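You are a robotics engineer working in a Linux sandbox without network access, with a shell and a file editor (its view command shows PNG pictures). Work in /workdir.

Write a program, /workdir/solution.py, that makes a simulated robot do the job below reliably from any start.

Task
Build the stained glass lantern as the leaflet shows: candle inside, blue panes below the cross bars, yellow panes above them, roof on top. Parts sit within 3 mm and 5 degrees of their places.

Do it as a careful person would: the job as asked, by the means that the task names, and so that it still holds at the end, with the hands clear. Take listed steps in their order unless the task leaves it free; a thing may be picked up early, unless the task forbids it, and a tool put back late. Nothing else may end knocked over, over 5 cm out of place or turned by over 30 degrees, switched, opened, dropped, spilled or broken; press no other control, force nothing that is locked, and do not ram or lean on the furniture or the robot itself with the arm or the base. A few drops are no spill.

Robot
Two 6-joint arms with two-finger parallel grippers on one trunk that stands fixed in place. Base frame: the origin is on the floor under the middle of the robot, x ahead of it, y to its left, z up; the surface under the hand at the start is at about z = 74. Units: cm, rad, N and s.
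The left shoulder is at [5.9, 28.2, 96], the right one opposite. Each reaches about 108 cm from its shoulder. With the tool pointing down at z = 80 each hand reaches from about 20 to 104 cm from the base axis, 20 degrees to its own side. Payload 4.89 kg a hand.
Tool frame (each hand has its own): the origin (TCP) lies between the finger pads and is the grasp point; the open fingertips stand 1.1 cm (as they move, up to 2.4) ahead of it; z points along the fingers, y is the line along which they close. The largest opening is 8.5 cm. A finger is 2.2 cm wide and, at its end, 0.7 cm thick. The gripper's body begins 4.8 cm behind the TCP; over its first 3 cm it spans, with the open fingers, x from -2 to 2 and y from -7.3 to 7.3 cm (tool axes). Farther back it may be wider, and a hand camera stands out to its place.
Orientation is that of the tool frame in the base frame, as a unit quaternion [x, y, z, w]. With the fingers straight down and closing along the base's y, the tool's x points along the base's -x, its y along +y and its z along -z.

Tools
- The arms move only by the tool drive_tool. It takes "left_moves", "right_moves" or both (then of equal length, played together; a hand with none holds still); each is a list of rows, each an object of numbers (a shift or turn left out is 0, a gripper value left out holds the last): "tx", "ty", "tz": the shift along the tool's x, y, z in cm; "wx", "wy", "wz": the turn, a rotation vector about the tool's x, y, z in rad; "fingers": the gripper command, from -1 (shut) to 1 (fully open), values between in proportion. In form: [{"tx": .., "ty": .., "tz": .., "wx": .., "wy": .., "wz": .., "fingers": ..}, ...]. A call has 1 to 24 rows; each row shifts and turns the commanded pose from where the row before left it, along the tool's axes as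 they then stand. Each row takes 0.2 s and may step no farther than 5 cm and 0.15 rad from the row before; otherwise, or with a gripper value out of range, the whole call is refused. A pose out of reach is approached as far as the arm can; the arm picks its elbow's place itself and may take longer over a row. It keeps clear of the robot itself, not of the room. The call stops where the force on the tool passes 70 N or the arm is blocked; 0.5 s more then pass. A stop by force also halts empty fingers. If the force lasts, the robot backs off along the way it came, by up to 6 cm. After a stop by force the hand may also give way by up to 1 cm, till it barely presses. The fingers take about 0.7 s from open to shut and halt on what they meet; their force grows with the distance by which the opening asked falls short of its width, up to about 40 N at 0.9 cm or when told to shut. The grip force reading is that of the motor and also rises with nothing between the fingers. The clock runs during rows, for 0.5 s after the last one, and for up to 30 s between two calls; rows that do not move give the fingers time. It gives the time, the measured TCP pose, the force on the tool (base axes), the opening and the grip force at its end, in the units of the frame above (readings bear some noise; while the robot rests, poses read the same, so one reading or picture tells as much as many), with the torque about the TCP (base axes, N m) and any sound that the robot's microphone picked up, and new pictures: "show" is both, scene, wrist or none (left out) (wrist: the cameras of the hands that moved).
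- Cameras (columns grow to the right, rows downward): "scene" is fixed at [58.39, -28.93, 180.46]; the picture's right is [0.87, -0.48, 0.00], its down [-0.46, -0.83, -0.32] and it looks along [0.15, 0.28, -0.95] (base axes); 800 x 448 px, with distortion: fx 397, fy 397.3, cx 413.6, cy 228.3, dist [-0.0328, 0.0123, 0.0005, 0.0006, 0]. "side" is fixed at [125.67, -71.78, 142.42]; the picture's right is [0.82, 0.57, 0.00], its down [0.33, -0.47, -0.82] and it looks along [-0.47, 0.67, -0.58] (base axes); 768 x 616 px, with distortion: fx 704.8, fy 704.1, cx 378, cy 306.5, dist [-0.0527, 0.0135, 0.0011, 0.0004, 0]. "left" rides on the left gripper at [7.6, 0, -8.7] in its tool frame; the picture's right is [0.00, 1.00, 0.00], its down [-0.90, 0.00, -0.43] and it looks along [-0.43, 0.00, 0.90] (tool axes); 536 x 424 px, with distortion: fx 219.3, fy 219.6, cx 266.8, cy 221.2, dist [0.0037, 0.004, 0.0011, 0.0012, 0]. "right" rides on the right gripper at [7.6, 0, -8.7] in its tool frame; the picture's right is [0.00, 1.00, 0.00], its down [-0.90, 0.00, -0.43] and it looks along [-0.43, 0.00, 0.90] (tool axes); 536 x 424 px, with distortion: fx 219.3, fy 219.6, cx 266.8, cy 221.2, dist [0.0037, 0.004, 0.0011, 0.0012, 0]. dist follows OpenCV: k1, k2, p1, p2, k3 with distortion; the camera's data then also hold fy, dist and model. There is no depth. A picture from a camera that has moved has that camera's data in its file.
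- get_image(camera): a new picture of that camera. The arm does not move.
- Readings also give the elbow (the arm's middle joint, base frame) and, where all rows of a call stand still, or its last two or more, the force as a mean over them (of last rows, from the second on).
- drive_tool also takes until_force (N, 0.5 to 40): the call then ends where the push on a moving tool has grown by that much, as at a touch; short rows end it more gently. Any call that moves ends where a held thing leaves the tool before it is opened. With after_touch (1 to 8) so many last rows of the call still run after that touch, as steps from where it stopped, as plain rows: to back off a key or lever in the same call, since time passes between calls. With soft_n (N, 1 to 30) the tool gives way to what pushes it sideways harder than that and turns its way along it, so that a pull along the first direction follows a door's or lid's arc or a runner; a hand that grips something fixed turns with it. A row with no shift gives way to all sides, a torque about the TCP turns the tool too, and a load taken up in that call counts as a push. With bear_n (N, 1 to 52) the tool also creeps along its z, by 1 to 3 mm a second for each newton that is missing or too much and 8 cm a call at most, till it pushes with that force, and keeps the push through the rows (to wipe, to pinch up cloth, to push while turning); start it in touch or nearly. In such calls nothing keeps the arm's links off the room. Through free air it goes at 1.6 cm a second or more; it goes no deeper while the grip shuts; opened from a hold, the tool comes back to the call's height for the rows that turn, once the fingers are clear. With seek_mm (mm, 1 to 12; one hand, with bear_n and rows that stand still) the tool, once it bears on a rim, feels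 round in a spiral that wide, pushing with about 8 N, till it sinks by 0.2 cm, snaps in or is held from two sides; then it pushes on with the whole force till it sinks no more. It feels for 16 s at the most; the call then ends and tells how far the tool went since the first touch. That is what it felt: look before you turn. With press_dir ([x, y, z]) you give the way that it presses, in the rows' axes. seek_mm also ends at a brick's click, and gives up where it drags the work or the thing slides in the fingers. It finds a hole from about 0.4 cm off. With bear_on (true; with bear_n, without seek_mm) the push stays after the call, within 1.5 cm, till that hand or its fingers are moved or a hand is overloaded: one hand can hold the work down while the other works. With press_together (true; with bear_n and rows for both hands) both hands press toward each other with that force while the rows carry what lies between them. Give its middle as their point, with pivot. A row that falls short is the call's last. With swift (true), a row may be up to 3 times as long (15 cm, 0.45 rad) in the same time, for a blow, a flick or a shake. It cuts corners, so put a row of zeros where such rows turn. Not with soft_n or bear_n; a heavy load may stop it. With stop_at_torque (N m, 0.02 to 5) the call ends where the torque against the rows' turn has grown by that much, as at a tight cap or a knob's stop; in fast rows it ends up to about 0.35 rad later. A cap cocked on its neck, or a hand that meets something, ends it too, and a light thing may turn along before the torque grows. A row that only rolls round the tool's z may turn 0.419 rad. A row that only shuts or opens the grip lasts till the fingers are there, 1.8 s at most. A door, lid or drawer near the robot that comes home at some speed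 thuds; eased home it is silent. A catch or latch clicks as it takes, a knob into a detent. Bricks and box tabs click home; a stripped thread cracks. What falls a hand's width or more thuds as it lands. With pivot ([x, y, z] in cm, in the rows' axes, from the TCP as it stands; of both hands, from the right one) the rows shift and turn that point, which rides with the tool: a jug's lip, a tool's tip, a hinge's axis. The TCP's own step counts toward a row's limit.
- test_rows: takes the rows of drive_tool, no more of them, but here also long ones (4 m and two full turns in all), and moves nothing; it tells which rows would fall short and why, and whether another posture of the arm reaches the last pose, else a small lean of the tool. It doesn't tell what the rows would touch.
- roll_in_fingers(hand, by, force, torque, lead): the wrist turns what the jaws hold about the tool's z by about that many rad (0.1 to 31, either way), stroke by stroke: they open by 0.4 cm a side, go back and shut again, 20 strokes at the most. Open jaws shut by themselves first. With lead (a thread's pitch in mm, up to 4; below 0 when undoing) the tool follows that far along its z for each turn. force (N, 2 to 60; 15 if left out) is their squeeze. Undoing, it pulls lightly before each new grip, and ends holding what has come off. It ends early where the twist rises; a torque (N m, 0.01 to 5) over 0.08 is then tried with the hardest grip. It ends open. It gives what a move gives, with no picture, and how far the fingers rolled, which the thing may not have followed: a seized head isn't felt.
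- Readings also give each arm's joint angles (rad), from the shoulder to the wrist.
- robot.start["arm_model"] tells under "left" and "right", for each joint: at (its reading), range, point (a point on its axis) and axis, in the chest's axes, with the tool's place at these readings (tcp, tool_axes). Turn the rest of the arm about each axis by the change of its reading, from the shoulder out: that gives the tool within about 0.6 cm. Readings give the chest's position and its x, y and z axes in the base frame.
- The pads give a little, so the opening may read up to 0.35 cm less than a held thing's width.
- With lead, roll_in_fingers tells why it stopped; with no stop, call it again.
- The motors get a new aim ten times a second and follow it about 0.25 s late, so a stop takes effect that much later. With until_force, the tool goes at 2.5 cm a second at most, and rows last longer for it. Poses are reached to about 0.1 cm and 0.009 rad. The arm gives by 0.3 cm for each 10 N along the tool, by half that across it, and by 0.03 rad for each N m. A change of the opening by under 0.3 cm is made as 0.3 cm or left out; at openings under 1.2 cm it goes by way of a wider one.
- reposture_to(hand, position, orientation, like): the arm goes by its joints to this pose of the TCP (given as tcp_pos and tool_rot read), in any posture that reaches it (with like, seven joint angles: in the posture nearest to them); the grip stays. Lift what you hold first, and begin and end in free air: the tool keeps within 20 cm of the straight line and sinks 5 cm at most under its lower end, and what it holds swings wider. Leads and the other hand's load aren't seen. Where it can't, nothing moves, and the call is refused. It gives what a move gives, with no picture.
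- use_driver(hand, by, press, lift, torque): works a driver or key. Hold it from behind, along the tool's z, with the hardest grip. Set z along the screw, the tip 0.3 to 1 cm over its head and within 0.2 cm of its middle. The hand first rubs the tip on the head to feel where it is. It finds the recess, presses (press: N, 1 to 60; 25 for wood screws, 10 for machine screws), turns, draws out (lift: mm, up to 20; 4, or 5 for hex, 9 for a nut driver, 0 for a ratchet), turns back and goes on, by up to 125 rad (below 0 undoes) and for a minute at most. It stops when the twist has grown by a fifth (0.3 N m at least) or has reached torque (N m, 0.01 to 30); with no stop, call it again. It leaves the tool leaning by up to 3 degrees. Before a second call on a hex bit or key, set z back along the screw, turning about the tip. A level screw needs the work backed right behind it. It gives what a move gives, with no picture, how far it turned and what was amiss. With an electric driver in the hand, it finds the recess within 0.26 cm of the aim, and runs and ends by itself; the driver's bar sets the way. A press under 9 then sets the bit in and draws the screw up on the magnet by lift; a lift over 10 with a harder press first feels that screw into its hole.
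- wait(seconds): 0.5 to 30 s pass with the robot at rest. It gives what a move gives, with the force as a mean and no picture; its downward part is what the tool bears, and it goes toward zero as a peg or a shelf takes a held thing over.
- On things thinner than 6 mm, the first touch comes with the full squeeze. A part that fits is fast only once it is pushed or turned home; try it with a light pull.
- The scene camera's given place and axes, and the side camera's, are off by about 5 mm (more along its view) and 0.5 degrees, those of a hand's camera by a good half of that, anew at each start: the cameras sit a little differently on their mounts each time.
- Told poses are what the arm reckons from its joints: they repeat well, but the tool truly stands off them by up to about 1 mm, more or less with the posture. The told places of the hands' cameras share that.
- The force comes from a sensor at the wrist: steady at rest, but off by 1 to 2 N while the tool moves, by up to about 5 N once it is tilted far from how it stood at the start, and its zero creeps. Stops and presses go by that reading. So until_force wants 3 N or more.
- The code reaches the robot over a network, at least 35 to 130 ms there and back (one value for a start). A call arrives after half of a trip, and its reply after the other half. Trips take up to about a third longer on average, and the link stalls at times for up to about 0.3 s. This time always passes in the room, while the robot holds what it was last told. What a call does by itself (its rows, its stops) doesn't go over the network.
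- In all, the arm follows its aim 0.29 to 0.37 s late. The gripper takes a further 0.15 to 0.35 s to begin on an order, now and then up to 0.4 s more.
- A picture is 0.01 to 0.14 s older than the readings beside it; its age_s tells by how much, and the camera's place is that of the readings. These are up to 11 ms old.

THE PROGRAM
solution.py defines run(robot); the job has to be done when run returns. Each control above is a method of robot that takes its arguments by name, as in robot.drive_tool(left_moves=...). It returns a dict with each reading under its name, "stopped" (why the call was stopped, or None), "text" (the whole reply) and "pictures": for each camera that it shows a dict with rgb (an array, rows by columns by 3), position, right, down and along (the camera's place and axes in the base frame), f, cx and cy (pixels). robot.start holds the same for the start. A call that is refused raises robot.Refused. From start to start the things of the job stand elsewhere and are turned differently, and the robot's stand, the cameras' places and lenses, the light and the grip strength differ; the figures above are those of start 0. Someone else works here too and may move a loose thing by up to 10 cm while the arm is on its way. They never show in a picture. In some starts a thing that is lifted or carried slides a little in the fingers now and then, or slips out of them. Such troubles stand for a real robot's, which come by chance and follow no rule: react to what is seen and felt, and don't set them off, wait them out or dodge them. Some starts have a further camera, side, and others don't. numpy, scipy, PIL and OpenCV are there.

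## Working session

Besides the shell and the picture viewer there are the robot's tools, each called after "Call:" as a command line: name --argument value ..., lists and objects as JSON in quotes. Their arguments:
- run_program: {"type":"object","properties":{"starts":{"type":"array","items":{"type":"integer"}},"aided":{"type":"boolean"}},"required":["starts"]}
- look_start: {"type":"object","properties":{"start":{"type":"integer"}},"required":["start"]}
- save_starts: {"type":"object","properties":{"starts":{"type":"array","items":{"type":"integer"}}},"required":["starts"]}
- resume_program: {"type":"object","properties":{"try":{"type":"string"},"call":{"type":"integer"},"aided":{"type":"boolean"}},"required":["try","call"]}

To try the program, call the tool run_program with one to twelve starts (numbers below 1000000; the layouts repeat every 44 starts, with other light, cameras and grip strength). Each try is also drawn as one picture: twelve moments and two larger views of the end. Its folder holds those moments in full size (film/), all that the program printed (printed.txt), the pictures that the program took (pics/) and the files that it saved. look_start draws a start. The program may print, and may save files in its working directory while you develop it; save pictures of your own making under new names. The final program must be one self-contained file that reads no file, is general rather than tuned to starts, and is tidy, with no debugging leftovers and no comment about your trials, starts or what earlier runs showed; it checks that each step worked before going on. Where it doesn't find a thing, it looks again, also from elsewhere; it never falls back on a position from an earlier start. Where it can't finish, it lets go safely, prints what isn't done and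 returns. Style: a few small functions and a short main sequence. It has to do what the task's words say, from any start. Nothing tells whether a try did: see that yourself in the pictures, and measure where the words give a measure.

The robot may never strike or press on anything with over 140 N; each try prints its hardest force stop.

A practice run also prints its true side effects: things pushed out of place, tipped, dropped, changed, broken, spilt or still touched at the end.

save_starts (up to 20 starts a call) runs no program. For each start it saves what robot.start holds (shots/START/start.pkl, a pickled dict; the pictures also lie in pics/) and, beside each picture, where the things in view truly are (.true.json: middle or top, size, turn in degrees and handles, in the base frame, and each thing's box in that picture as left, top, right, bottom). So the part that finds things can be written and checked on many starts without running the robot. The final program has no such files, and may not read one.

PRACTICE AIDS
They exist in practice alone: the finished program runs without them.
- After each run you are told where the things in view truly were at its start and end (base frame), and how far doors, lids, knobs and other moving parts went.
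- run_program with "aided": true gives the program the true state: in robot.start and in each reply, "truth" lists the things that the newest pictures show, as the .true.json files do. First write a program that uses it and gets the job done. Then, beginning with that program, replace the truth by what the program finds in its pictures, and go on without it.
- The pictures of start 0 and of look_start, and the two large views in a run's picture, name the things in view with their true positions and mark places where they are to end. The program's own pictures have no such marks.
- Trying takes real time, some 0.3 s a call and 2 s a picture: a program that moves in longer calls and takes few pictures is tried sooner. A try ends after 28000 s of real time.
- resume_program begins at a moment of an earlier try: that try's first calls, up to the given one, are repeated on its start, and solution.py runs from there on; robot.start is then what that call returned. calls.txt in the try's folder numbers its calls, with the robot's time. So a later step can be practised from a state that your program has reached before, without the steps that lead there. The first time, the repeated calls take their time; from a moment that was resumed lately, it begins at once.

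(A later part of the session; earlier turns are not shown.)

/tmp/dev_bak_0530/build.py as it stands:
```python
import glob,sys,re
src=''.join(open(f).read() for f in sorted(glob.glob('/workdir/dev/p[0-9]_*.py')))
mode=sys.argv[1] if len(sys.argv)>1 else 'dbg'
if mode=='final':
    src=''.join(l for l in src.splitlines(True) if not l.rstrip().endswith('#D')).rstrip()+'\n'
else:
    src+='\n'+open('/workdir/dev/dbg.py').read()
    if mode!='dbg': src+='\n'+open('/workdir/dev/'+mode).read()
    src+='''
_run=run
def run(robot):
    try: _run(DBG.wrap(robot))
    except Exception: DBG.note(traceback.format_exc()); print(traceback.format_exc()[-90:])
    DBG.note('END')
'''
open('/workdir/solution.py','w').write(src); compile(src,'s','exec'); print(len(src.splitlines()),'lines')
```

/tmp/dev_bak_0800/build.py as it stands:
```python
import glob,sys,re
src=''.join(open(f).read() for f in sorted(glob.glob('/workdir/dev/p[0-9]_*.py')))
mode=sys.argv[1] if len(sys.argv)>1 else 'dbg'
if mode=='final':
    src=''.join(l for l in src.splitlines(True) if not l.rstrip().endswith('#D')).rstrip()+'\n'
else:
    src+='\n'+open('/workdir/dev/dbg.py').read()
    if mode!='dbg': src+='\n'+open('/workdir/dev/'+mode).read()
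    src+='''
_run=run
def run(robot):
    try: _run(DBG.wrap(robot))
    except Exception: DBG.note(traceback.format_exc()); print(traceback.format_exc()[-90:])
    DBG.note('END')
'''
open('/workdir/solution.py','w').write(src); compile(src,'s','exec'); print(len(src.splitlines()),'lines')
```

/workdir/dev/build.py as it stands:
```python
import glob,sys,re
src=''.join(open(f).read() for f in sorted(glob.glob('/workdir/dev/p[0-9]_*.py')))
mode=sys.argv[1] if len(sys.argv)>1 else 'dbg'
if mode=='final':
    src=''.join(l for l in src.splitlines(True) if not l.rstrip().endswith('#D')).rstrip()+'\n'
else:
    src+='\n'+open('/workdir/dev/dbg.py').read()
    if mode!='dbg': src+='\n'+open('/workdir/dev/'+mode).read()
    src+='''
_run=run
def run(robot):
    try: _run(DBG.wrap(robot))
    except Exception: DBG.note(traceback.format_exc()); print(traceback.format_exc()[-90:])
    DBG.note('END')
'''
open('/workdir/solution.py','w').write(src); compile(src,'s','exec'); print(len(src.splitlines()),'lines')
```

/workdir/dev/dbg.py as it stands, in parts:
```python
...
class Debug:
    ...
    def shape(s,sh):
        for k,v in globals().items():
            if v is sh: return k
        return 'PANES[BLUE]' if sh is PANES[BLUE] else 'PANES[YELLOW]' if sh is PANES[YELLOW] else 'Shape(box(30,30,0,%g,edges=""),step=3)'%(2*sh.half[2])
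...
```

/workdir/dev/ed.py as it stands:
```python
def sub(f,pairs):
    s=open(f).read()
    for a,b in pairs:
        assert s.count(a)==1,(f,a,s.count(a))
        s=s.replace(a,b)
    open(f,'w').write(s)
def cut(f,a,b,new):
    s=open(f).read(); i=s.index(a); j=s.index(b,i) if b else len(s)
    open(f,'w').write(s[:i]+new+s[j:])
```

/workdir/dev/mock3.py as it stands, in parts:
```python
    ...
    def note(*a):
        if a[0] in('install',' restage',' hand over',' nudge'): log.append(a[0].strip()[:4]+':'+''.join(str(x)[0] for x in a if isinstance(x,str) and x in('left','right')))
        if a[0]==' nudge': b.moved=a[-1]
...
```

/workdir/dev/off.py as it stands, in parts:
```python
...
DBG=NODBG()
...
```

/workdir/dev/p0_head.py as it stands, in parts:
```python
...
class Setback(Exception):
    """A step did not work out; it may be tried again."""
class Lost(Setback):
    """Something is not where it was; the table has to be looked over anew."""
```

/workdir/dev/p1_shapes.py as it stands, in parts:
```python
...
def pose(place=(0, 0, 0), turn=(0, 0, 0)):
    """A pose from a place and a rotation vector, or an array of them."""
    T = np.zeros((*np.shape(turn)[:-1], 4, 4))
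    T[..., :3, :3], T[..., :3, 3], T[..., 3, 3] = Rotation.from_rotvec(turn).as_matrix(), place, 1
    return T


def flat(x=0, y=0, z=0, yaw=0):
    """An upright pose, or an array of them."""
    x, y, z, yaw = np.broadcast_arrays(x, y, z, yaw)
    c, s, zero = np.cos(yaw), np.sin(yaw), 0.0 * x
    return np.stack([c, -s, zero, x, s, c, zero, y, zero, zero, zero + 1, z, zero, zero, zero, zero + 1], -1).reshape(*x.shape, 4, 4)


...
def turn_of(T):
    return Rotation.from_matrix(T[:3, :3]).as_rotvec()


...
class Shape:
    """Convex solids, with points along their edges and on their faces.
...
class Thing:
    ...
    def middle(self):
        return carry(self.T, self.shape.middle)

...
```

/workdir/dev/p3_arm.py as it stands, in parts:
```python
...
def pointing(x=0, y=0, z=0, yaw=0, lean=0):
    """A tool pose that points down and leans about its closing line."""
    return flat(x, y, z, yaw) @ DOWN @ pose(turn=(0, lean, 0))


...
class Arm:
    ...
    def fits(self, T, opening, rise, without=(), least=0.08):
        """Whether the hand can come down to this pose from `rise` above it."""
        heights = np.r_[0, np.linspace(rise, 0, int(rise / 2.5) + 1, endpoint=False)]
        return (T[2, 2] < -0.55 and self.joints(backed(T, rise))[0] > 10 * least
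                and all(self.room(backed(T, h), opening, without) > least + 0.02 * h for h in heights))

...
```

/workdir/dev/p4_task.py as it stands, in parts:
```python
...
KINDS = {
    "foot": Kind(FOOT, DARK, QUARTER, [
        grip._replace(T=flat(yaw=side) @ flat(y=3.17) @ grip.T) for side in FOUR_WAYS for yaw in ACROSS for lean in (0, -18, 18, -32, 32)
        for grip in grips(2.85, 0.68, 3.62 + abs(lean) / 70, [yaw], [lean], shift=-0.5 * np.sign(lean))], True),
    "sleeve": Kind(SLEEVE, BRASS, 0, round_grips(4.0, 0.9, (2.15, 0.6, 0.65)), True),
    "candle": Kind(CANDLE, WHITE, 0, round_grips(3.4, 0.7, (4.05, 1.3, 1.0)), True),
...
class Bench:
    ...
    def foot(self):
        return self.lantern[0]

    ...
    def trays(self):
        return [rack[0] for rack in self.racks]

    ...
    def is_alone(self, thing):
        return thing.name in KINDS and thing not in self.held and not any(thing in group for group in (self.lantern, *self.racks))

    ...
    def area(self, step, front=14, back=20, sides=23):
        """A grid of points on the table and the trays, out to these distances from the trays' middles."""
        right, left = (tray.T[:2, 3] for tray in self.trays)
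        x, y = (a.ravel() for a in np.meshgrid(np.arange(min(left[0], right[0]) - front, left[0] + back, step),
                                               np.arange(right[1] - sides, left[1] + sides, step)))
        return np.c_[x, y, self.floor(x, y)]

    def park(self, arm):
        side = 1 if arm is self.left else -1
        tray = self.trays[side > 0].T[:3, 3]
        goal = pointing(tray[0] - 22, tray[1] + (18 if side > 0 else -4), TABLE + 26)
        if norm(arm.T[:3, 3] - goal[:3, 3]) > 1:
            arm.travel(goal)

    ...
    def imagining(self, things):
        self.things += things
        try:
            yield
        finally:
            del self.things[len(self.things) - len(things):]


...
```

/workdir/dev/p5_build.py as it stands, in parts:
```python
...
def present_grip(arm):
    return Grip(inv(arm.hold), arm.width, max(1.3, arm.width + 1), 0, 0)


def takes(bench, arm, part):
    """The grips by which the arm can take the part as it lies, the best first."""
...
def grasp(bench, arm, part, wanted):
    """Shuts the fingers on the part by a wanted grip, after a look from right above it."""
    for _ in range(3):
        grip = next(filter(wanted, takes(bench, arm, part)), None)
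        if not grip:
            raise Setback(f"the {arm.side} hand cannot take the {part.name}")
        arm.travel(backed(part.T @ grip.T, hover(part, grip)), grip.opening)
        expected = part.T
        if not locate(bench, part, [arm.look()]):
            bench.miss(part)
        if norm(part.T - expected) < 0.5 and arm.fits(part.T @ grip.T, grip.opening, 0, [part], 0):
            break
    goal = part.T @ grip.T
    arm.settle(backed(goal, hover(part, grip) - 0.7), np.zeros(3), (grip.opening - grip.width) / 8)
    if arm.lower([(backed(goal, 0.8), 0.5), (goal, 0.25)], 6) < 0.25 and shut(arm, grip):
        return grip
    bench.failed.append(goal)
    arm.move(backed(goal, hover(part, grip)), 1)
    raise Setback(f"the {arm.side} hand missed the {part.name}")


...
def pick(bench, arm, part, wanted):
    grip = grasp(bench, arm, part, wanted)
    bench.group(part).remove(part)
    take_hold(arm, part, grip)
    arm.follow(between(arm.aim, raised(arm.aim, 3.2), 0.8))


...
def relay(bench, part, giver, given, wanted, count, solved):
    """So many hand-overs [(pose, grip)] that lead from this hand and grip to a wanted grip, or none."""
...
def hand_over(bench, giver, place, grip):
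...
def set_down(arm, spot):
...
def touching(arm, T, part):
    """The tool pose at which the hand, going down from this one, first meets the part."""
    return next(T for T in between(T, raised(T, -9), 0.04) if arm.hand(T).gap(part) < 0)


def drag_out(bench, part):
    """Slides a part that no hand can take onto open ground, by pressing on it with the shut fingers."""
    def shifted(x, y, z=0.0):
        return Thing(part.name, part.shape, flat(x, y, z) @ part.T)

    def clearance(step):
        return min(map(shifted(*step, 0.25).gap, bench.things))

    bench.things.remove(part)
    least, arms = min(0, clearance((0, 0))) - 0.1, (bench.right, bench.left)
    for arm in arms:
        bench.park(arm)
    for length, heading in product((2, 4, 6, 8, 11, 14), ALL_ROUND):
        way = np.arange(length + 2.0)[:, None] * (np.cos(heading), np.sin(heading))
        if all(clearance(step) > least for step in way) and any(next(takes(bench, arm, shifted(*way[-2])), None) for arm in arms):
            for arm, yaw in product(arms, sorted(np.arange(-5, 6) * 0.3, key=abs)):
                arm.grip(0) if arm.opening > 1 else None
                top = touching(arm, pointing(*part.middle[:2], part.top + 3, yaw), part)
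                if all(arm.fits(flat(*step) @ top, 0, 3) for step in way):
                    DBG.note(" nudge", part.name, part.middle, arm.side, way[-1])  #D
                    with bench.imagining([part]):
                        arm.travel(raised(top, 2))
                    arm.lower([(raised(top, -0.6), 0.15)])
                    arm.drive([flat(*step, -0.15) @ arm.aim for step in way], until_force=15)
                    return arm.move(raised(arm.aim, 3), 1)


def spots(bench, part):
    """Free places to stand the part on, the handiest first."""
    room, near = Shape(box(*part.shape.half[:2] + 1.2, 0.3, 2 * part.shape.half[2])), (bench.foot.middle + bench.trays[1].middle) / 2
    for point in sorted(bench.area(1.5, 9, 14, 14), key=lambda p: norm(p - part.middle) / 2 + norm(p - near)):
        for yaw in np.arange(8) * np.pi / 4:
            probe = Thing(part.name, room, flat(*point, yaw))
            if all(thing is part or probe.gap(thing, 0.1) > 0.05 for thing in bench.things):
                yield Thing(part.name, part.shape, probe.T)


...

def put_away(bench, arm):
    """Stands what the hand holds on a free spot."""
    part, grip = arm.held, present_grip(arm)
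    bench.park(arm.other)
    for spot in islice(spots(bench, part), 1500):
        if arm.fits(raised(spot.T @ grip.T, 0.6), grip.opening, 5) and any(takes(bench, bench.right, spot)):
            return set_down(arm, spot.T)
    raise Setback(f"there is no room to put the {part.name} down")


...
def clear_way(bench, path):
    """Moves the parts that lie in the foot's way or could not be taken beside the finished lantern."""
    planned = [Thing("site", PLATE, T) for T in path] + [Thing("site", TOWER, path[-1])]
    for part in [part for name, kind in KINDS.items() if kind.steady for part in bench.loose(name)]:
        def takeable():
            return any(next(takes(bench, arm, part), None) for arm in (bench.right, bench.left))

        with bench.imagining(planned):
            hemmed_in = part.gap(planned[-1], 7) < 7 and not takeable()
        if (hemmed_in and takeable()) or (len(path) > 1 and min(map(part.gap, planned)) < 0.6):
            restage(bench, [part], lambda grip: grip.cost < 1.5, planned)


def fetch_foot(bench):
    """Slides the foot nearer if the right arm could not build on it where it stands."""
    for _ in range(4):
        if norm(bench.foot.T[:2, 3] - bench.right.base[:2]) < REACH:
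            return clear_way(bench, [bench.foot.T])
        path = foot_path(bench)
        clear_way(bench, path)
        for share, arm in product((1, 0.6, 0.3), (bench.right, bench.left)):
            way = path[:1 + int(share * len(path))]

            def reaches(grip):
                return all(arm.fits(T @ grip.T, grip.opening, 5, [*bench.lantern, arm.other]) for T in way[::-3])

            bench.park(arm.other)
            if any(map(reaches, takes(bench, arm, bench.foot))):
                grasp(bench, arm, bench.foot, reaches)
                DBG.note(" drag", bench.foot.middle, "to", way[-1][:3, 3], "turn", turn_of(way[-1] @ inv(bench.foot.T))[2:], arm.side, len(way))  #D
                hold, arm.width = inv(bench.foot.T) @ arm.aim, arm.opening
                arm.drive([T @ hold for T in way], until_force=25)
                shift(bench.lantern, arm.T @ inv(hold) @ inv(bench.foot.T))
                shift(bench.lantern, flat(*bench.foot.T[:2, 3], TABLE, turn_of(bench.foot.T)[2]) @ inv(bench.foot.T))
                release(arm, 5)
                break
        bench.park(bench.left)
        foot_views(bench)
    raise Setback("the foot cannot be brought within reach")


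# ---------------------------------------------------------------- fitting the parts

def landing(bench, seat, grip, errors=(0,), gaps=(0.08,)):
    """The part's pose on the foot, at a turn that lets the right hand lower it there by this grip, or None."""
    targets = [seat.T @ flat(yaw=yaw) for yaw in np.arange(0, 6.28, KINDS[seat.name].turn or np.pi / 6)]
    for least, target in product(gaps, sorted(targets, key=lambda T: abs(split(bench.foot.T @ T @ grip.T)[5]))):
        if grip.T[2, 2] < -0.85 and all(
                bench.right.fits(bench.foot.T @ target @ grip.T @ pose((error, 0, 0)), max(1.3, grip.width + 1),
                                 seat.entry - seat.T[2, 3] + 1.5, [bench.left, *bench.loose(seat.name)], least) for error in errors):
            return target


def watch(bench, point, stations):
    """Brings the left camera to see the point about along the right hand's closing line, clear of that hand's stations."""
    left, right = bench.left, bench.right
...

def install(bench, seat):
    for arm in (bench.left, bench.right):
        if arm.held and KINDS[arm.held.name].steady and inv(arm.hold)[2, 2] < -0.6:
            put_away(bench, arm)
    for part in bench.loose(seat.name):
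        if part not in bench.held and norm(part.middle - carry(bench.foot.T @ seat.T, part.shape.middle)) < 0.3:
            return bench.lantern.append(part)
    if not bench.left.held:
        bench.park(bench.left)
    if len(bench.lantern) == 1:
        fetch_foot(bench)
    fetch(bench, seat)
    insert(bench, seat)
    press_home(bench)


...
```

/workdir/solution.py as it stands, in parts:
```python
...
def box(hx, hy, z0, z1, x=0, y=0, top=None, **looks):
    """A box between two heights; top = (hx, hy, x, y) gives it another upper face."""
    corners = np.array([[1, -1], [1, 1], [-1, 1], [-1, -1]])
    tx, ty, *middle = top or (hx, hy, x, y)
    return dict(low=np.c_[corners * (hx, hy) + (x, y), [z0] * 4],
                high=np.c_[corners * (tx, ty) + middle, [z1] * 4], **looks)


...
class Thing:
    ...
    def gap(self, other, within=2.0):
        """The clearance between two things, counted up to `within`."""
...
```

```bash
cd /workdir/dev; cat ed.py; cp -r /workdir/dev /tmp/dev_bak_0810; cat > /tmp/e1.py <<'EOF'
from ed import *
f='p5_build.py'
cut(f,'def spots(bench, part):','def put_away(bench, arm):','''def spots(bench, part, rest):
    """Free places to put the part down on, tilted as the pose `rest` is, the handiest first."""
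    resting, size = Thing(part.name, part.shape, rest), abs(rest[:3, :3]) @ part.shape.half
    room, near = Shape(box(*size[:2] + 1.2, 0.3, 2 * size[2])), (bench.foot.middle + bench.trays[1].middle) / 2
    for point in sorted(bench.area(1.5, 9, 14, 14), key=lambda p: norm(p - part.middle) / 2 + norm(p - near)):
        for yaw in np.arange(8) * np.pi / 4:
            probe = Thing(part.name, room, flat(*point, yaw))
            if all(thing is part or probe.gap(thing, 0.1) > 0.05 for thing in bench.things):
                yield Thing(part.name, part.shape, probe.T @ flat(*-resting.middle[:2], -resting.bottom) @ rest)


def restage(bench, parts, taker, wanted, planned=(), rest=np.eye(4)):
    """Puts one of the parts where the taker can get it by a wanted grip, even beside the planned things; tells whether it could."""
    for part, arm in product(parts, (bench.right, bench.left)):
        bench.park(arm.other)
        grips = list(takes(bench, arm, part))

        def serves(grip, spot):
            return arm.fits(spot.T @ grip.T, grip.opening, 5, [part], 0.1)

        with bench.imagining(list(planned)):
            spot = next((spot for spot in islice(spots(bench, part, rest), 1500 * bool(grips))
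                         if any(serves(grip, spot) for grip in grips) and any(map(wanted, takes(bench, taker, spot)))), None)
        if spot:
            DBG.note(" restage", part.name, part.middle, "by", arm.side, "to", spot.T[:3, 3], turn_of(spot.T)[2:])  #D
            pick(bench, arm, part, lambda grip: serves(grip, spot))
            set_down(arm, spot.T)
            bench.park(bench.left)
            return True
    return False


''')
sub(f,[('islice(spots(bench, part), 1500):\n        if arm.fits(raised','islice(spots(bench, part, np.eye(4)), 1500):\n        if arm.fits(raised'),
('restage(bench, [part], lambda grip: grip.cost < 1.5, planned)','restage(bench, [part], bench.right, lambda grip: grip.cost < 1.5, planned)'),
('''                arm.grip(0) if arm.opening > 1 else None
                top = touching(arm, pointing(*part.middle[:2], part.top + 3, yaw), part)
''','''                top = touching(arm, pointing(*part.middle[:2], part.top + 3, yaw), part)
'''),
('''    for arm in arms:
        bench.park(arm)
    for length''','''    for arm in arms:
        bench.park(arm)
        arm.grip(0)
    for length'''),
])
cut(f,'    for _ in range(3):\n        for part in parts * (not bench.held):','def install(bench, seat):','''    for _ in range(4):
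        for part in parts * (not bench.held):
            if any(map(wanted, takes(bench, bench.right, part))):
                DBG.note("install", part.name, part.middle, "to", seat.T[:3, 3])  #D
                return pick(bench, bench.right, part, wanted)
        if bench.held or not KINDS[seat.name].steady or not restage(bench, parts, bench.right, wanted):
            if pass_on(bench, parts, wanted):
                return
            bring_near(bench, parts, wanted)
    raise Setback(f"the {seat.name} cannot be brought within reach")


def pass_on(bench, parts, wanted):
    """Passes one of the parts from hand to hand until the right hand has it by a wanted grip; tells whether it could."""
    solved = {}
    for (count, arm), part, _ in product(((1, bench.left), (2, bench.right), (3, bench.left)), parts, range(2)):
        def leads_on(grip):
            return relay(bench, part, arm, grip, wanted, count, solved)

        if not bench.held:
            bench.park(arm.other)
            if any(map(leads_on, takes(bench, arm, part))):
                DBG.note("install", part.name, part.middle, "by", arm.side, count)  #D
                pick(bench, arm, part, leads_on)
        steps = leads_on(present_grip(arm)) if arm.held is part else []
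        for giver, (place, grip) in zip((arm, arm.other, arm), steps):
            hand_over(bench, giver, place, grip)
        if steps:
            return True
        if bench.is_alone(part) and not KINDS[part.name].steady:
            part.T = part.T @ pose(2 * part.shape.middle, (np.pi, 0, 0))  # posts and panes are alike at both ends
    return False


def bring_near(bench, parts, wanted):
    """Lays a fallen part down where the left hand can pass it on; drags it if no hand can lift it."""
    solved = {}
    for part in list(filter(bench.is_alone, parts))[:not bench.held]:
        def leads_on(grip):
            return any(relay(bench, part, bench.left, grip, wanted, count, solved) for count in (1, 3))

        if restage(bench, [part], bench.left, leads_on, rest=part.T):
            return
        drag_out(bench, part)
    raise Lost(f"no hand can bring a {parts[0].name}")


''')
EOF
PYTHONPATH=. python /tmp/e1.py; cat mock.py; (timeout 560 python mock3.py sleeve "range(24)" > /tmp/m_s.txt 2>&1 &  timeout 560 python mock3.py candle "range(24)" > /tmp/m_c.txt 2>&1; wait); cat /tmp/m_s.txt /tmp/m_c.txt
```

```text
def sub(f,pairs):
    s=open(f).read()
    for a,b in pairs:
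        assert s.count(a)==1,(f,a,s.count(a))
        s=s.replace(a,b)
    open(f,'w').write(s)
def cut(f,a,b,new):
    s=open(f).read(); i=s.index(a); j=s.index(b,i) if b else len(s)
    open(f,'w').write(s[:i]+new+s[j:])
"""kinematic mock of the task layer on surveyed worlds"""
import off; from off import *
import traceback
G=off.__dict__
class Mock:
    def __init__(s):
        s.T={'left':pointing(60,28,100),'right':pointing(66,-36,102)}; s.w={'left':8.5,'right':8.5}; s.t=0; s.n=0
        s.start={'arm_model':{k:{'point':[[6,y,0]]} for k,y in(('left',42),('right',-42))},'chest position':[0,0,96],**s.rep()}
    def rep(s):
        r={'stopped':None,'text':''}
        for k,T in s.T.items(): r.update({k+'_tcp_pos':T[:3,3],k+'_tool_rot':Rotation.from_matrix(T[:3,:3]).as_quat(),k+'_width':s.w[k],k+'_wrist_force':[0,0,0]})
        return r
    def drive_tool(s,**a):
        s.n+=1
        for k in s.T:
            for row in a.get(k+'_moves',[]):
                v=[row.get(q,0) for q in('tx','ty','tz','wx','wy','wz')]
                assert norm(v[:3])<=5 and norm(v[3:])<=.15,v
                s.T[k]=s.T[k]@pose(v[:3],v[3:]); s.t+=.2
                if 'fingers' in row:
                    s.w[k]=(row['fingers']+1)*4.25; s.t+=.7
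                    if s.w[k]<.01 and 'grip' in sys._getframe(2).f_locals: s.w[k]=sys._getframe(2).f_locals['grip'].width
        s.t+=.6
        return s.rep()
def world(b,st):
    W=pickle.load(open(f'/workdir/dev/worlds/w{st}.pkl','rb'))
    for name,T,half in W:
        sh=TRAY if name=='tray' else (PANE_HOLDER if half[0]>2 else POST_HOLDER) if name=='holder' else Shape(box(30,30,0,19 if half[2]==15 else 2*half[2],edges=""),step=3) if name=='surroundings' else None
        t=b.add(name,T,sh)
        if name=='tray': b.racks.append([t])
        if name=='foot': b.lantern.append(t)
        if name=='post' or 'pane' in name: b.racks[name!='post'].append(t)
def trial(st,edit=None):
    m=Mock(); keep={}; m.Refused=KeyboardInterrupt
    def survey(b):
        if not keep:
            world(b,st); keep['b']=b
            if edit: edit(b)
        b.sure=True
    def persist(b,step,*a):
        if not b.sure: survey(b)
        try: step(b,*a)
        except Setback as e: keep['e']='SETBACK '+str(e)+' @'+' '.join(f.name for f in traceback.extract_tb(e.__traceback__)[1:]); raise
    def press(b):
        arm,part=b.right,b.lantern[-1]; arm.grip(max(0,arm.width-1.4)); top=next(T for T in between(arm.aim,raised(arm.aim,-9),0.04) if arm.hand(T).gap(part)<0)
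        if arm.room(top,without=[part,b.left])<.1 or abs(arm.hand(top).bottom-part.top+1.8*(part.name=='candle'))>.4: keep['p']=keep.get('p','')+' press %s %.2f %.2f'%(part.name,arm.room(top,without=[part,b.left]),arm.hand(top).bottom-part.top)
        arm.move(raised(top,max(t.top for t in b.lantern)-part.top+3),2)
    def count(f):
        def g(*a): keep[f.__name__]=keep.get(f.__name__,0)+1; return f(*a)
        return g
    G.update(survey=survey,persist=persist,locate=lambda *a,**k:True,measure=lambda *a:None,foot_views=lambda *a:None,press_home=press,print=lambda *a:0,**{f.__name__:count(f) for f in ORIG})
    Arm.look=lambda s:None
    t0=time.process_time()
    G['run'](m); del G['print']
    print(st,keep.get('e','ok'),len(keep['b'].lantern),'sim %.0f calls %d cpu %.0f'%(m.t,m.n,time.process_time()-t0),*[keep.get(f.__name__,0) for f in ORIG],keep.get('p',''),flush=True)
    return keep['b']
ORIG=[hand_over,set_down]
if __name__=='__main__':
    note=DBG.note
    DBG.note=lambda *a: sys.stdout.write(' '.join(map(str,a))+'\n') if len(sys.argv)==2 and not a[0].startswith('  ') else None
    for st in sys.argv[1:]: trial(st)
0 0 sleeve [-12.  -1.] t180 ok inst:l hand:r cpu 4
1 1 sleeve [-8. -6.] t90 ok inst:l hand:r cpu 4
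2 2 sleeve [-10. -14.] t90 ok inst:l hand:r cpu 4
3 3 sleeve [-19. -10.] t90 ok inst:l hand:r cpu 4
4 4 sleeve [-9.  8.] t90 ok rest:r inst: cpu 1
5 5 sleeve [-8. -4.] t90 ok inst:l hand:r cpu 4
6 6 sleeve [-16.  -5.] t180 ok inst:l hand:r cpu 4
7 7 sleeve [ -7. -16.] t90 ok inst:l hand:r cpu 4
8 8 sleeve [ 1. -9.] t90 ok rest:r inst:l hand:r cpu 9
9 9 sleeve [-9. -0.] t90 ok rest:r inst: cpu 2
10 10 sleeve [-7. -9.] t90 ok rest:r inst: cpu 3
11 11 sleeve [-9. -5.] t180 ok inst:l hand:r cpu 4
12 12 sleeve [-9. -7.] t180 ok inst:l hand:r cpu 4
13 13 sleeve [-16.   3.] t180 ok inst:l hand:r cpu 4
14 14 sleeve [-12.  -8.] t90 ok rest:r inst: cpu 1
15 15 sleeve [ -1. -15.] t90 ok rest:r inst: cpu 2
16 16 sleeve [-13.   0.] t180 ok inst:l hand:r cpu 4
17 17 sleeve [-9. -6.] t90 ok rest:r inst: cpu 2
18 18 sleeve [-11.  -5.] t90 ok rest:r inst: cpu 1
19 19 sleeve [ -9. -14.] t90 ok rest:r inst: cpu 1
20 20 sleeve [ -8. -12.] t90 ok rest:r inst: cpu 1
21 21 sleeve [ 5. -7.] t90 ok nudg:r rest:r inst:l hand:r cpu 11
22 22 sleeve [-12.  -5.] t90 ok rest:r inst: cpu 1
23 23 sleeve [ -3. -14.] t90 ok rest:r inst:l hand:r cpu 11
0 0 candle [-11.  -5.] t90 ok inst:l hand:r cpu 4
1 1 candle [-8. -2.] t90 ok inst:l hand:r cpu 4
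2 2 candle [-11. -16.] t90 ok rest:r inst: cpu 1
3 3 candle [-10. -16.] t90 ok rest:r inst: cpu 1
4 4 candle [-11. -13.] t90 ok rest:r inst:l hand:r cpu 12
5 5 candle [-8. -5.] t90 ok inst:l hand:r cpu 4
6 6 candle [-20. -17.] t90 ok inst:l hand:r cpu 4
7 7 candle [10.  0.] t90 SETBACK no hand can bring a candle @bring_near nudg:r nudg:r nudg:r cpu 29
8 8 candle [ 0. -7.] t90 ok nudg:r nudg:r rest:r rest:r inst: cpu 22
9 9 candle [-11. -22.] t90 ok rest:r inst:l hand:r cpu 12
10 10 candle [ -3. -21.] t90 ok nudg:r rest:r rest:r inst: cpu 19
11 11 candle [-11. -16.] t90 ok rest:r inst: cpu 1
12 12 candle [ 11. -30.] t90 ok rest:r inst:l hand:r cpu 12
13 13 candle [-16.   1.] t90 ok rest:r inst: cpu 1
14 14 candle [-8. -7.] t90 ok inst:l hand:r cpu 4
15 15 candle [ 13. -26.] t90 SETBACK no hand can bring a candle @bring_near cpu 4
16 16 candle [ -3. -26.] t90 ok nudg:r rest:r rest:r inst: cpu 23
17 17 candle [  1. -30.] t90 SETBACK no hand can bring a candle @bring_near cpu 3
18 18 candle [ 9. -2.] t90 ok rest:r rest:r inst: cpu 11
19 19 candle [-9. -2.] t90 ok inst:l hand:r cpu 4
20 20 candle [-12. -21.] t90 ok rest:r inst: cpu 1
21 21 candle [-7.  7.] t90 ok inst:l hand:r cpu 4
22 22 candle [-10.  -1.] t90 ok rest:r inst: cpu 0
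23 23 candle [ -2. -14.] t90 ok inst:l hand:r cpu 4
```

```bash
cd /workdir; ls runs | tr '\n' ' '; cd dev; cat dbg.py; (timeout 500 python mock.py 0 1 2 3 4 5 > /tmp/m_a.txt 2>&1 & timeout 500 python mock.py 6 7 8 9 10 11 > /tmp/m_b.txt 2>&1; wait); cat /tmp/m_a.txt /tmp/m_b.txt
```

```text
003_start0 004_start0 004_start1 004_start2 004_start3 005_start0 006_start0 007_start0 007_start12 007_start13 007_start15 007_start17 007_start32 007_start37 007_start5 007_start7 007_start8 008_start0 008_start1 008_start10 008_start11 008_start2 008_start3 008_start4 008_start5 008_start6 008_start7 008_start8 008_start9 009_start0 009_start12 009_start13 009_start3 009_start5 009_start8 010_start0 010_start1 010_start12 010_start13 010_start15 010_start2 010_start3 010_start5 010_start7 010_start8 011_start0 012_start0 012_start15 012_start17 012_start26 012_start3 012_start4 012_start7 012_start9 013_start1 013_start11 013_start12 013_start14 013_start20 013_start23 013_start28 013_start4 013_start5 013_start7 013_start8 013_start9 import pickle, time, traceback
class Debug:
    def __init__(s):
        s.out=open('out.txt','w',buffering=1); s.log=open('log.pkl','wb'); s.n=0; s.t=0; s.c0=time.process_time(); s.truth=None
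        np.set_printoptions(precision=2,suppress=True,linewidth=250)
    def wrap(s,robot):
        class P:
            def __getattr__(_,k):
                f=getattr(robot,k)
                if not callable(f) or k=='Refused': return f
                def g(**a):
                    r=f(**a); s.n+=1; s.t=r.get('t',s.t); s.truth=r.get('truth') or s.truth; return r
                return g
        return P()
    def note(s,*a):
        f=lambda x: np.array2string(x,precision=3 if np.abs(x).max(initial=0)<1 else 2) if isinstance(x,np.ndarray) else ('['+' '.join(map(f,x))+']' if isinstance(x,(list,tuple)) else str(x))
        print('%d %.0fs c%.0f'%(s.n,s.t,time.process_time()-s.c0),*map(f,a),file=s.out)
    def put(s,x): pickle.dump(x,s.log); s.log.flush()
    def view(s,v,pic):
        v.n=s.n
        s.put(('view',s.n,v.arm.side,{k:x for k,x in pic.items() if k!='rgb'},[(h.T,o) for h,o in zip(v.hands,(v.arm.opening,v.arm.other.opening))],pic and s.truth))
    def drive(s,arm,rep,opt):
        miss=arm.T[:3,3]-arm.aim[:3,3]
        extra=[l for l in rep['text'].split('\n') if not l.startswith(('left_','right_','chest','t:','left joints','right joints')) and 'changed by as much' not in l]
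        if opt or rep['stopped'] or extra or norm(miss)>.2: s.note('   drive',arm.side[0],arm.T[:3,3],'miss',miss,'F',arm.force,'w',arm.opening,'STOP' if rep['stopped'] else '',*[e[:260] for e in extra])
    def shot(s,tag,views,shown,bench):
        th=bench.things+[t for t in shown if t not in bench.things]
        s.put(('shot',s.n,tag,[(v.n,v.T,v.arm.wood) for v in views],[(t.name,s.shape(t.shape),t.T,t in shown,t in bench.lantern) for t in th]))
    def error(s,t):
        c=[np.array(x['centre']) for x in s.truth or [] if x['name'].split()[-1]==t.name.split()[-1]]
        m=t.middle
        e=min((m-x for x in c),key=norm,default=None)
        return ['ERR',e] if e is not None and norm(e)<2 else ''
    def shape(s,sh):
        for k,v in globals().items():
            if v is sh: return k
        return 'PANES[BLUE]' if sh is PANES[BLUE] else 'PANES[YELLOW]' if sh is PANES[YELLOW] else 'Shape(box(30,30,0,%g,edges=""),step=3)'%(2*sh.half[2])
DBG=Debug()
0 ok 20 sim 891 calls 422 cpu 44 6 1 
1 ok 20 sim 873 calls 416 cpu 43 6 1 
2 ok 20 sim 866 calls 406 cpu 39 5 1 
3 ok 20 sim 817 calls 388 cpu 37 5 0 
4 ok 20 sim 821 calls 390 cpu 32 3 2 
5 ok 20 sim 869 calls 404 cpu 46 6 0 
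6 ok 20 sim 853 calls 400 cpu 37 5 1 
7 ok 20 sim 910 calls 438 cpu 40 9 0 
8 ok 20 sim 881 calls 419 cpu 39 6 1  press cross bar 0.04 -0.04
9 ok 20 sim 861 calls 407 cpu 41 5 1 
10 ok 20 sim 920 calls 442 cpu 41 8 1 
11 ok 20 sim 869 calls 409 cpu 41 6 0  press cross bar 0.04 -0.04
```

```bash
cd /workdir/dev; python build.py; (nohup nice sh -c 'python mock.py $(seq 12 39) > /tmp/m_a.txt 2>&1; for k in post blue_pane cross_bar roof; do python mock3.py $k "range(20)" > /tmp/m_$k.txt 2>&1; done' >/dev/null 2>&1 &)
```

```text
1679 lines
```

Call:
run_program --starts '[46,50,54,57,60,62,63,65]'

```text
start 46: the program ran to its end; ended at 1644 s after 774 calls; force stops 0; side effects: none; picture: runs/014_start46/film.png
truly, at the start (base frame, cm): lantern foot middle [89.7, -14.8, 75.6], turned 81.0 degrees; candle sleeve middle [70.8, -29.0, 76.0], turned -86.0 degrees; battery candle middle [71.3, -36.0, 77.8], turned -86.0 degrees; corner post middle [79.7, -43.0, 82.1], turned -86.0 degrees; lantern pane middle [84.8, 16.7, 77.3], turned -90.0 degrees; lantern pane middle [74.4, 16.7, 77.3], turned -90.0 degrees; cross bar middle [84.8, -1.9, 75.1], turned -90.0 degrees; corner post middle [80.1, -49.8, 82.1], turned -86.0 degrees; lantern pane middle [84.8, 7.5, 77.3], turned -90.0 degrees; lantern pane middle [74.4, 7.5, 77.3], turned -90.0 degrees; cross bar middle [75.3, -10.5, 74.5], turned -67.0 degrees; corner post middle [72.7, -43.4, 82.1], turned -86.0 degrees; lantern pane middle [79.6, 16.7, 77.3], turned -90.0 degrees; lantern pane middle [69.2, 16.7, 77.3], turned -90.0 degrees; cross bar middle [74.4, -1.9, 75.1], turned -90.0 degrees; corner post middle [73.1, -50.2, 82.1], turned -86.0 degrees
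truly, at the end (base frame, cm): lantern foot middle [82.2, -14.0, 75.6], turned 81.0 degrees; candle sleeve middle [82.2, -14.0, 78.0], turned -102.0 degrees; battery candle middle [82.2, -14.0, 80.2], turned -81.0 degrees; corner post middle [77.9, -17.1, 82.3], turned -99.0 degrees; lantern pane middle [84.0, 15.2, 77.3], turned -97.0 degrees; lantern pane middle [73.7, 16.5, 77.3], turned -97.0 degrees; cross bar middle [81.8, -3.3, 75.1], turned -97.0 degrees; corner post middle [79.1, -9.6, 82.3], turned -99.0 degrees; lantern pane middle [81.6, -17.8, 79.9], turned 171.0 degrees; lantern pane middle [72.7, 7.3, 77.3], turned -97.0 degrees; cross bar middle [77.2, -1.4, 75.1], turned -142.0 degrees; corner post middle [85.4, -18.3, 82.3], turned -99.0 degrees; lantern pane middle [78.4, 14.3, 78.2], turned -99.0 degrees; lantern pane middle [68.6, 17.1, 77.3], turned -97.0 degrees; cross bar middle [71.5, -2.0, 75.1], turned -97.0 degrees; corner post middle [86.6, -10.8, 82.3], turned -99.0 degrees
Stopped: the blue pane is not where it was. Not fitted: blue pane, blue pane, cross bar, cross bar, cross bar, cross bar, yellow pane, yellow pane, yellow pane, yellow pane, roof.

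start 50: the program ran to its end; ended at 1325 s after 613 calls; force stops 0; side effects: none; picture: runs/014_start50/film.png
truly, at the start (base frame, cm): lantern foot middle [83.9, -17.2, 75.6], turned -84.0 degrees; candle sleeve middle [70.0, -29.0, 76.0], turned -90.0 degrees; battery candle middle [70.7, -38.0, 77.8], turned -78.0 degrees; corner post middle [78.0, -43.5, 82.1], turned -90.0 degrees; lantern pane middle [84.8, 16.7, 77.3], turned -90.0 degrees; lantern pane middle [74.4, 16.7, 77.3], turned -90.0 degrees; cross bar middle [84.8, -1.9, 75.1], turned -90.0 degrees; corner post middle [78.0, -50.3, 82.1], turned -90.0 degrees; lantern pane middle [84.8, 7.5, 77.3], turned -90.0 degrees; lantern pane middle [74.4, 7.5, 77.3], turned -90.0 degrees; cross bar middle [79.6, -1.9, 75.1], turned -90.0 degrees; corner post middle [71.0, -43.5, 82.1], turned -90.0 degrees; lantern pane middle [79.6, 16.7, 77.3], turned -90.0 degrees; lantern pane middle [69.2, 16.7, 77.3], turned -90.0 degrees; cross bar middle [74.3, -7.8, 74.5], turned -173.0 degrees; corner post middle [71.0, -50.3, 82.1], turned -90.0 degrees
truly, at the end (base frame, cm): lantern foot middle [83.9, -17.2, 75.6], turned -84.0 degrees; candle sleeve middle [83.9, -17.2, 78.0], turned -78.0 degrees; battery candle middle [83.9, -17.2, 80.2], turned -27.0 degrees; corner post middle [80.5, -21.4, 82.3], turned -84.0 degrees; lantern pane middle [80.0, -17.6, 79.9], turned 96.0 degrees; lantern pane middle [80.2, -17.6, 86.3], turned -84.0 degrees; cross bar middle [83.4, -13.4, 83.1], turned -173.0 degrees; corner post middle [79.7, -13.9, 82.3], turned -84.0 degrees; lantern pane middle [83.5, -13.4, 79.9], turned -173.0 degrees; lantern pane middle [84.3, -20.9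, 86.3], turned -174.0 degrees; cross bar middle [84.3, -20.9, 83.1], turned 6.0 degrees; corner post middle [88.1, -20.6, 82.3], turned -84.0 degrees; lantern pane middle [84.3, -20.9, 79.9], turned 6.0 degrees; lantern pane middle [83.5, -13.4, 86.3], turned -173.0 degrees; cross bar middle [80.0, -17.6, 83.1], turned 96.0 degrees; corner post middle [87.2, -13.0, 82.3], turned -84.0 degrees
The lantern is built.

start 54: the program ran to its end; ended at 1240 s after 623 calls; force stops 0; side effects: none; picture: runs/014_start54/film.png
truly, at the start (base frame, cm): lantern foot middle [88.8, -12.7, 75.6], turned -91.0 degrees; candle sleeve middle [75.0, -24.0, 76.0], turned -90.0 degrees; battery candle middle [76.1, -32.4, 77.8], turned 57.0 degrees; corner post middle [83.0, -38.5, 82.1], turned -90.0 degrees; lantern pane middle [90.8, 20.5, 77.3], turned -94.0 degrees; lantern pane middle [80.4, 21.2, 77.3], turned -94.0 degrees; cross bar middle [89.6, 2.0, 75.1], turned -94.0 degrees; corner post middle [83.0, -45.3, 82.1], turned -90.0 degrees; lantern pane middle [90.2, 11.4, 77.3], turned -94.0 degrees; lantern pane middle [79.8, 12.0, 77.3], turned -94.0 degrees; cross bar middle [83.2, 2.2, 75.1], turned -105.0 degrees; corner post middle [76.0, -38.5, 82.1], turned -90.0 degrees; lantern pane middle [85.6, 20.9, 77.3], turned -94.0 degrees; lantern pane middle [75.2, 21.5, 77.3], turned -94.0 degrees; cross bar middle [79.2, 2.6, 75.1], turned -94.0 degrees; corner post middle [76.0, -45.3, 82.1], turned -90.0 degrees
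truly, at the end (base frame, cm): lantern foot middle [82.1, -13.7, 75.6], turned -90.0 degrees; candle sleeve middle [82.1, -13.6, 78.0], turned -92.0 degrees; battery candle middle [82.1, -13.6, 80.2], turned 102.0 degrees; corner post middle [78.3, -17.5, 82.3], turned -89.0 degrees; lantern pane middle [78.3, -13.6, 79.9], turned -90.0 degrees; lantern pane middle [78.3, -13.7, 86.3], turned 91.0 degrees; cross bar middle [78.3, -13.6, 83.1], turned 90.0 degrees; corner post middle [78.3, -9.9, 82.3], turned -90.0 degrees; lantern pane middle [82.1, -9.8, 79.9], turned -180.0 degrees; lantern pane middle [82.1, -17.5, 86.3], turned -180.0 degrees; cross bar middle [82.1, -9.9, 83.1], turned -180.0 degrees; corner post middle [85.9, -9.8, 82.3], turned -90.0 degrees; lantern pane middle [85.9, -13.6, 79.9], turned -90.0 degrees; lantern pane middle [82.0, -9.8, 86.3], turned -180.0 degrees; cross bar middle [82.1, -17.4, 83.1], turned -180.0 degrees; corner post middle [85.9, -17.5, 82.3], turned -90.0 degrees
The lantern is built.

start 57: the program ran to its end; ended at 1160 s after 571 calls; force stops 0; side effects: none; picture: runs/014_start57/film.png
truly, at the start (base frame, cm): lantern foot middle [88.7, -16.2, 75.6], turned 167.0 degrees; candle sleeve middle [70.0, -29.0, 76.0], turned -90.0 degrees; battery candle middle [69.6, -37.3, 77.8], turned -74.0 degrees; corner post middle [78.0, -43.5, 82.1], turned -90.0 degrees; lantern pane middle [86.6, 16.4, 77.3], turned -95.0 degrees; lantern pane middle [76.3, 17.3, 77.3], turned -95.0 degrees; cross bar middle [85.0, -2.2, 75.1], turned -95.0 degrees; corner post middle [78.0, -50.3, 82.1], turned -90.0 degrees; lantern pane middle [85.8, 7.2, 77.3], turned -95.0 degrees; lantern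 pane middle [75.5, 8.1, 77.3], turned -95.0 degrees; cross bar middle [79.8, -1.7, 75.1], turned -95.0 degrees; corner post middle [71.0, -43.5, 82.1], turned -90.0 degrees; lantern pane middle [81.5, 16.8, 77.3], turned -95.0 degrees; lantern pane middle [71.1, 17.8, 77.3], turned -95.0 degrees; cross bar middle [74.6, -2.1, 75.1], turned 23.0 degrees; corner post middle [71.0, -50.3, 82.1], turned -90.0 degrees
truly, at the end (base frame, cm): lantern foot middle [82.9, -16.2, 75.6], turned 167.0 degrees; candle sleeve middle [82.9, -16.1, 78.0], turned -95.0 degrees; battery candle middle [82.9, -16.2, 80.2], turned -57.0 degrees; corner post middle [78.3, -19.0, 82.3], turned -103.0 degrees; lantern pane middle [79.1, -15.3, 79.9], turned -103.0 degrees; lantern pane middle [79.1, -15.3, 86.3], turned -103.0 degrees; cross bar middle [79.1, -15.4, 83.1], turned -103.0 degrees; corner post middle [80.0, -11.6, 82.3], turned -103.0 degrees; lantern pane middle [83.8, -12.5, 79.9], turned 167.0 degrees; lantern pane middle [82.0, -19.9, 86.3], turned 167.0 degrees; cross bar middle [83.7, -12.4, 83.1], turned -14.0 degrees; corner post middle [85.7, -20.8, 82.3], turned -103.0 degrees; lantern pane middle [82.0, -20.0, 79.9], turned -13.0 degrees; lantern pane middle [83.8, -12.4, 86.3], turned 167.0 degrees; cross bar middle [82.0, -19.9, 83.1], turned -13.0 degrees; corner post middle [87.4, -13.4, 82.3], turned -103.0 degrees
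The lantern is built.

start 60: the program ran to its end; ended at 1219 s after 586 calls; force stops 0; side effects: none; picture: runs/014_start60/film.png
truly, at the start (base frame, cm): lantern foot middle [86.3, -25.9, 75.6], turned -124.0 degrees; candle sleeve middle [70.4, -41.5, 76.0], turned -5.0 degrees; battery candle middle [83.1, -55.2, 77.8], turned 112.0 degrees; corner post middle [78.0, -53.5, 82.1], turned -90.0 degrees; lantern pane middle [84.8, 6.7, 77.3], turned -90.0 degrees; lantern pane middle [74.4, 6.7, 77.3], turned -90.0 degrees; cross bar middle [84.8, -11.9, 75.1], turned -90.0 degrees; corner post middle [78.0, -60.3, 82.1], turned -90.0 degrees; lantern pane middle [84.8, -2.5, 77.3], turned -90.0 degrees; lantern pane middle [74.4, -2.5, 77.3], turned -90.0 degrees; cross bar middle [79.6, -11.9, 75.1], turned -90.0 degrees; corner post middle [71.0, -53.5, 82.1], turned -90.0 degrees; lantern pane middle [79.6, 6.7, 77.3], turned -90.0 degrees; lantern pane middle [69.2, 6.7, 77.3], turned -90.0 degrees; cross bar middle [74.4, -11.9, 75.1], turned -90.0 degrees; corner post middle [71.0, -60.3, 82.1], turned -90.0 degrees
truly, at the end (base frame, cm): lantern foot middle [86.3, -25.9, 75.6], turned -124.0 degrees; candle sleeve middle [86.3, -25.9, 78.0], turned -6.0 degrees; battery candle middle [86.4, -25.9, 80.2], turned 109.0 degrees; corner post middle [81.0, -26.9, 82.3], turned -124.0 degrees; lantern pane middle [83.2, -23.8, 79.9], turned 56.0 degrees; lantern pane middle [83.2, -23.8, 86.3], turned 56.0 degrees; cross bar middle [88.4, -22.7, 83.1], turned -34.0 degrees; corner post middle [85.3, -20.6, 82.3], turned -124.0 degrees; lantern pane middle [84.3, -29.0, 79.9], turned -34.0 degrees; lantern pane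 middle [84.2, -29.1, 86.3], turned -34.0 degrees; cross bar middle [84.2, -29.1, 83.1], turned -34.0 degrees; corner post middle [87.3, -31.2, 82.3], turned -124.0 degrees; lantern pane middle [88.5, -22.7, 79.9], turned -34.0 degrees; lantern pane middle [88.4, -22.7, 86.3], turned -34.0 degrees; cross bar middle [83.1, -23.8, 83.1], turned -124.0 degrees; corner post middle [91.6, -24.9, 82.3], turned -124.0 degrees
The lantern is built.

start 62: the program ran to its end; ended at 1184 s after 569 calls; force stops 0; side effects: none; picture: runs/014_start62/film.png
truly, at the start (base frame, cm): lantern foot middle [79.6, -20.5, 75.6], turned -102.0 degrees; candle sleeve middle [70.0, -34.0, 76.0], turned -90.0 degrees; battery candle middle [83.7, -49.0, 77.8], turned -37.0 degrees; corner post middle [78.0, -48.5, 82.1], turned -90.0 degrees; lantern pane middle [86.5, 11.5, 77.3], turned -94.0 degrees; lantern pane middle [76.1, 12.3, 77.3], turned -94.0 degrees; cross bar middle [85.0, -7.0, 75.1], turned -94.0 degrees; corner post middle [78.0, -55.3, 82.1], turned -90.0 degrees; lantern pane middle [85.8, 2.4, 77.3], turned -94.0 degrees; lantern pane middle [75.4, 3.2, 77.3], turned -94.0 degrees; cross bar middle [79.9, -6.6, 75.1], turned -94.0 degrees; corner post middle [71.0, -48.5, 82.1], turned -90.0 degrees; lantern pane middle [81.3, 11.9, 77.3], turned -94.0 degrees; lantern pane middle [70.9, 12.7, 77.3], turned -94.0 degrees; cross bar middle [74.7, -6.2, 75.1], turned -94.0 degrees; corner post middle [71.0, -55.3, 82.1], turned -90.0 degrees
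truly, at the end (base frame, cm): lantern foot middle [79.6, -20.5, 75.6], turned -102.0 degrees; candle sleeve middle [79.6, -20.5, 78.0], turned -81.0 degrees; battery candle middle [79.7, -20.5, 80.2], turned -14.0 degrees; corner post middle [75.1, -23.5, 82.3], turned -102.0 degrees; lantern pane middle [75.9, -19.7, 79.9], turned -102.0 degrees; lantern pane middle [75.9, -19.7, 86.3], turned -102.0 degrees; cross bar middle [75.9, -19.7, 83.1], turned 78.0 degrees; corner post middle [76.7, -16.0, 82.3], turned -102.0 degrees; lantern pane middle [80.5, -16.7, 79.9], turned 168.0 degrees; lantern pane middle [78.9, -24.3, 86.3], turned 168.0 degrees; cross bar middle [80.4, -16.8, 83.1], turned -12.0 degrees; corner post middle [82.6, -25.0, 82.3], turned -102.0 degrees; lantern pane middle [78.9, -24.2, 79.9], turned -12.0 degrees; lantern pane middle [80.4, -16.8, 86.3], turned 168.0 degrees; cross bar middle [78.9, -24.3, 83.1], turned 168.0 degrees; corner post middle [84.2, -17.6, 82.3], turned -102.0 degrees
The lantern is built.

start 63: the program ran to its end; ended at 1175 s after 574 calls; force stops 0; side effects: none; picture: runs/014_start63/film.png
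truly, at the start (base frame, cm): lantern foot middle [85.7, -17.2, 75.6], turned -89.0 degrees; candle sleeve middle [72.9, -28.5, 76.0], turned -96.0 degrees; battery candle middle [72.2, -35.4, 77.8], turned -96.0 degrees; corner post middle [79.4, -43.7, 82.1], turned -96.0 degrees; lantern pane middle [85.3, 17.7, 77.3], turned -88.0 degrees; lantern pane middle [74.9, 17.4, 77.3], turned -88.0 degrees; cross bar middle [85.9, -0.9, 75.1], turned -88.0 degrees; corner post middle [78.7, -50.5, 82.1], turned -96.0 degrees; lantern pane middle [85.6, 8.5, 77.3], turned -88.0 degrees; lantern pane middle [75.2, 8.2, 77.3], turned -88.0 degrees; cross bar middle [80.7, -1.1, 75.1], turned -88.0 degrees; corner post middle [72.5, -43.0, 82.1], turned -96.0 degrees; lantern pane middle [80.1, 17.5, 77.3], turned -88.0 degrees; lantern pane middle [69.7, 17.2, 77.3], turned -88.0 degrees; cross bar middle [75.5, -1.2, 75.1], turned -88.0 degrees; corner post middle [71.8, -49.8, 82.1], turned -96.0 degrees
truly, at the end (base frame, cm): lantern foot middle [83.0, -17.3, 75.6], turned -90.0 degrees; candle sleeve middle [83.0, -17.2, 78.0], turned -95.0 degrees; battery candle middle [82.9, -17.2, 80.2], turned -76.0 degrees; corner post middle [79.2, -13.5, 82.3], turned -89.0 degrees; lantern pane middle [79.3, -17.3, 79.9], turned 90.0 degrees; lantern pane middle [79.2, -17.3, 86.3], turned -89.0 degrees; cross bar middle [79.3, -17.3, 83.1], turned -90.0 degrees; corner post middle [79.2, -21.1, 82.3], turned -90.0 degrees; lantern pane middle [83.0, -13.5, 79.9], turned -180.0 degrees; lantern pane middle [83.1, -21.0, 86.3], turned 1.0 degrees; cross bar middle [83.0, -13.5, 83.1], turned 0.0 degrees; corner post middle [86.8, -13.4, 82.3], turned -89.0 degrees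; lantern pane middle [83.1, -21.0, 79.9], turned 1.0 degrees; lantern pane middle [83.0, -13.4, 86.3], turned 1.0 degrees; cross bar middle [83.0, -21.1, 83.1], turned 0.0 degrees; corner post middle [86.9, -21.1, 82.3], turned -90.0 degrees
The lantern is built.

start 65: the program ran to its end; ended at 1297 s after 616 calls; force stops 0; side effects: none; picture: runs/014_start65/film.png
truly, at the start (base frame, cm): lantern foot middle [88.3, -15.4, 75.6], turned -76.0 degrees; candle sleeve middle [73.2, -31.4, 76.0], turned -90.0 degrees; battery candle middle [89.4, -43.2, 77.8], turned 0.0 degrees; corner post middle [82.9, -42.9, 82.1], turned -87.0 degrees; lantern pane middle [90.7, 16.9, 77.3], turned -94.0 degrees; lantern pane middle [80.3, 17.6, 77.3], turned -94.0 degrees; cross bar middle [89.4, -1.7, 75.1], turned -94.0 degrees; corner post middle [83.3, -49.7, 82.1], turned -87.0 degrees; lantern pane middle [90.0, 7.7, 77.3], turned -94.0 degrees; lantern pane middle [79.7, 8.4, 77.3], turned -94.0 degrees; cross bar middle [84.2, -1.3, 75.1], turned -94.0 degrees; corner post middle [75.9, -43.3, 82.1], turned -87.0 degrees; lantern pane middle [85.5, 17.2, 77.3], turned -94.0 degrees; lantern pane middle [75.1, 18.0, 77.3], turned -94.0 degrees; cross bar middle [79.0, -0.9, 75.1], turned -94.0 degrees; corner post middle [76.3, -50.1, 82.1], turned -87.0 degrees
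truly, at the end (base frame, cm): lantern foot middle [82.6, -15.3, 75.6], turned -76.0 degrees; candle sleeve middle [82.5, -15.3, 78.0], turned -76.0 degrees; battery candle middle [82.5, -15.3, 80.2], turned 53.0 degrees; corner post middle [85.3, -10.7, 82.3], turned -76.0 degrees; lantern pane middle [81.6, -11.6, 79.9], turned 14.0 degrees; lantern pane middle [81.6, -11.6, 86.3], turned -166.0 degrees; cross bar middle [81.7, -11.6, 83.1], turned -166.0 degrees; corner post middle [78.0, -12.6, 82.3], turned -76.0 degrees; lantern pane middle [78.9, -16.2, 79.9], turned 104.0 degrees; lantern pane middle [86.2, -14.3, 86.3], turned 104.0 degrees; cross bar middle [78.9, -16.2, 83.1], turned -76.0 degrees; corner post middle [87.1, -18.1, 82.3], turned -76.0 degrees; lantern pane middle [83.5, -18.9, 79.9], turned 14.0 degrees; lantern pane middle [78.9, -16.2, 86.3], turned 104.0 degrees; cross bar middle [86.3, -14.4, 83.1], turned 104.0 degrees; corner post middle [79.8, -19.9, 82.3], turned -76.0 degrees
The lantern is built.
```

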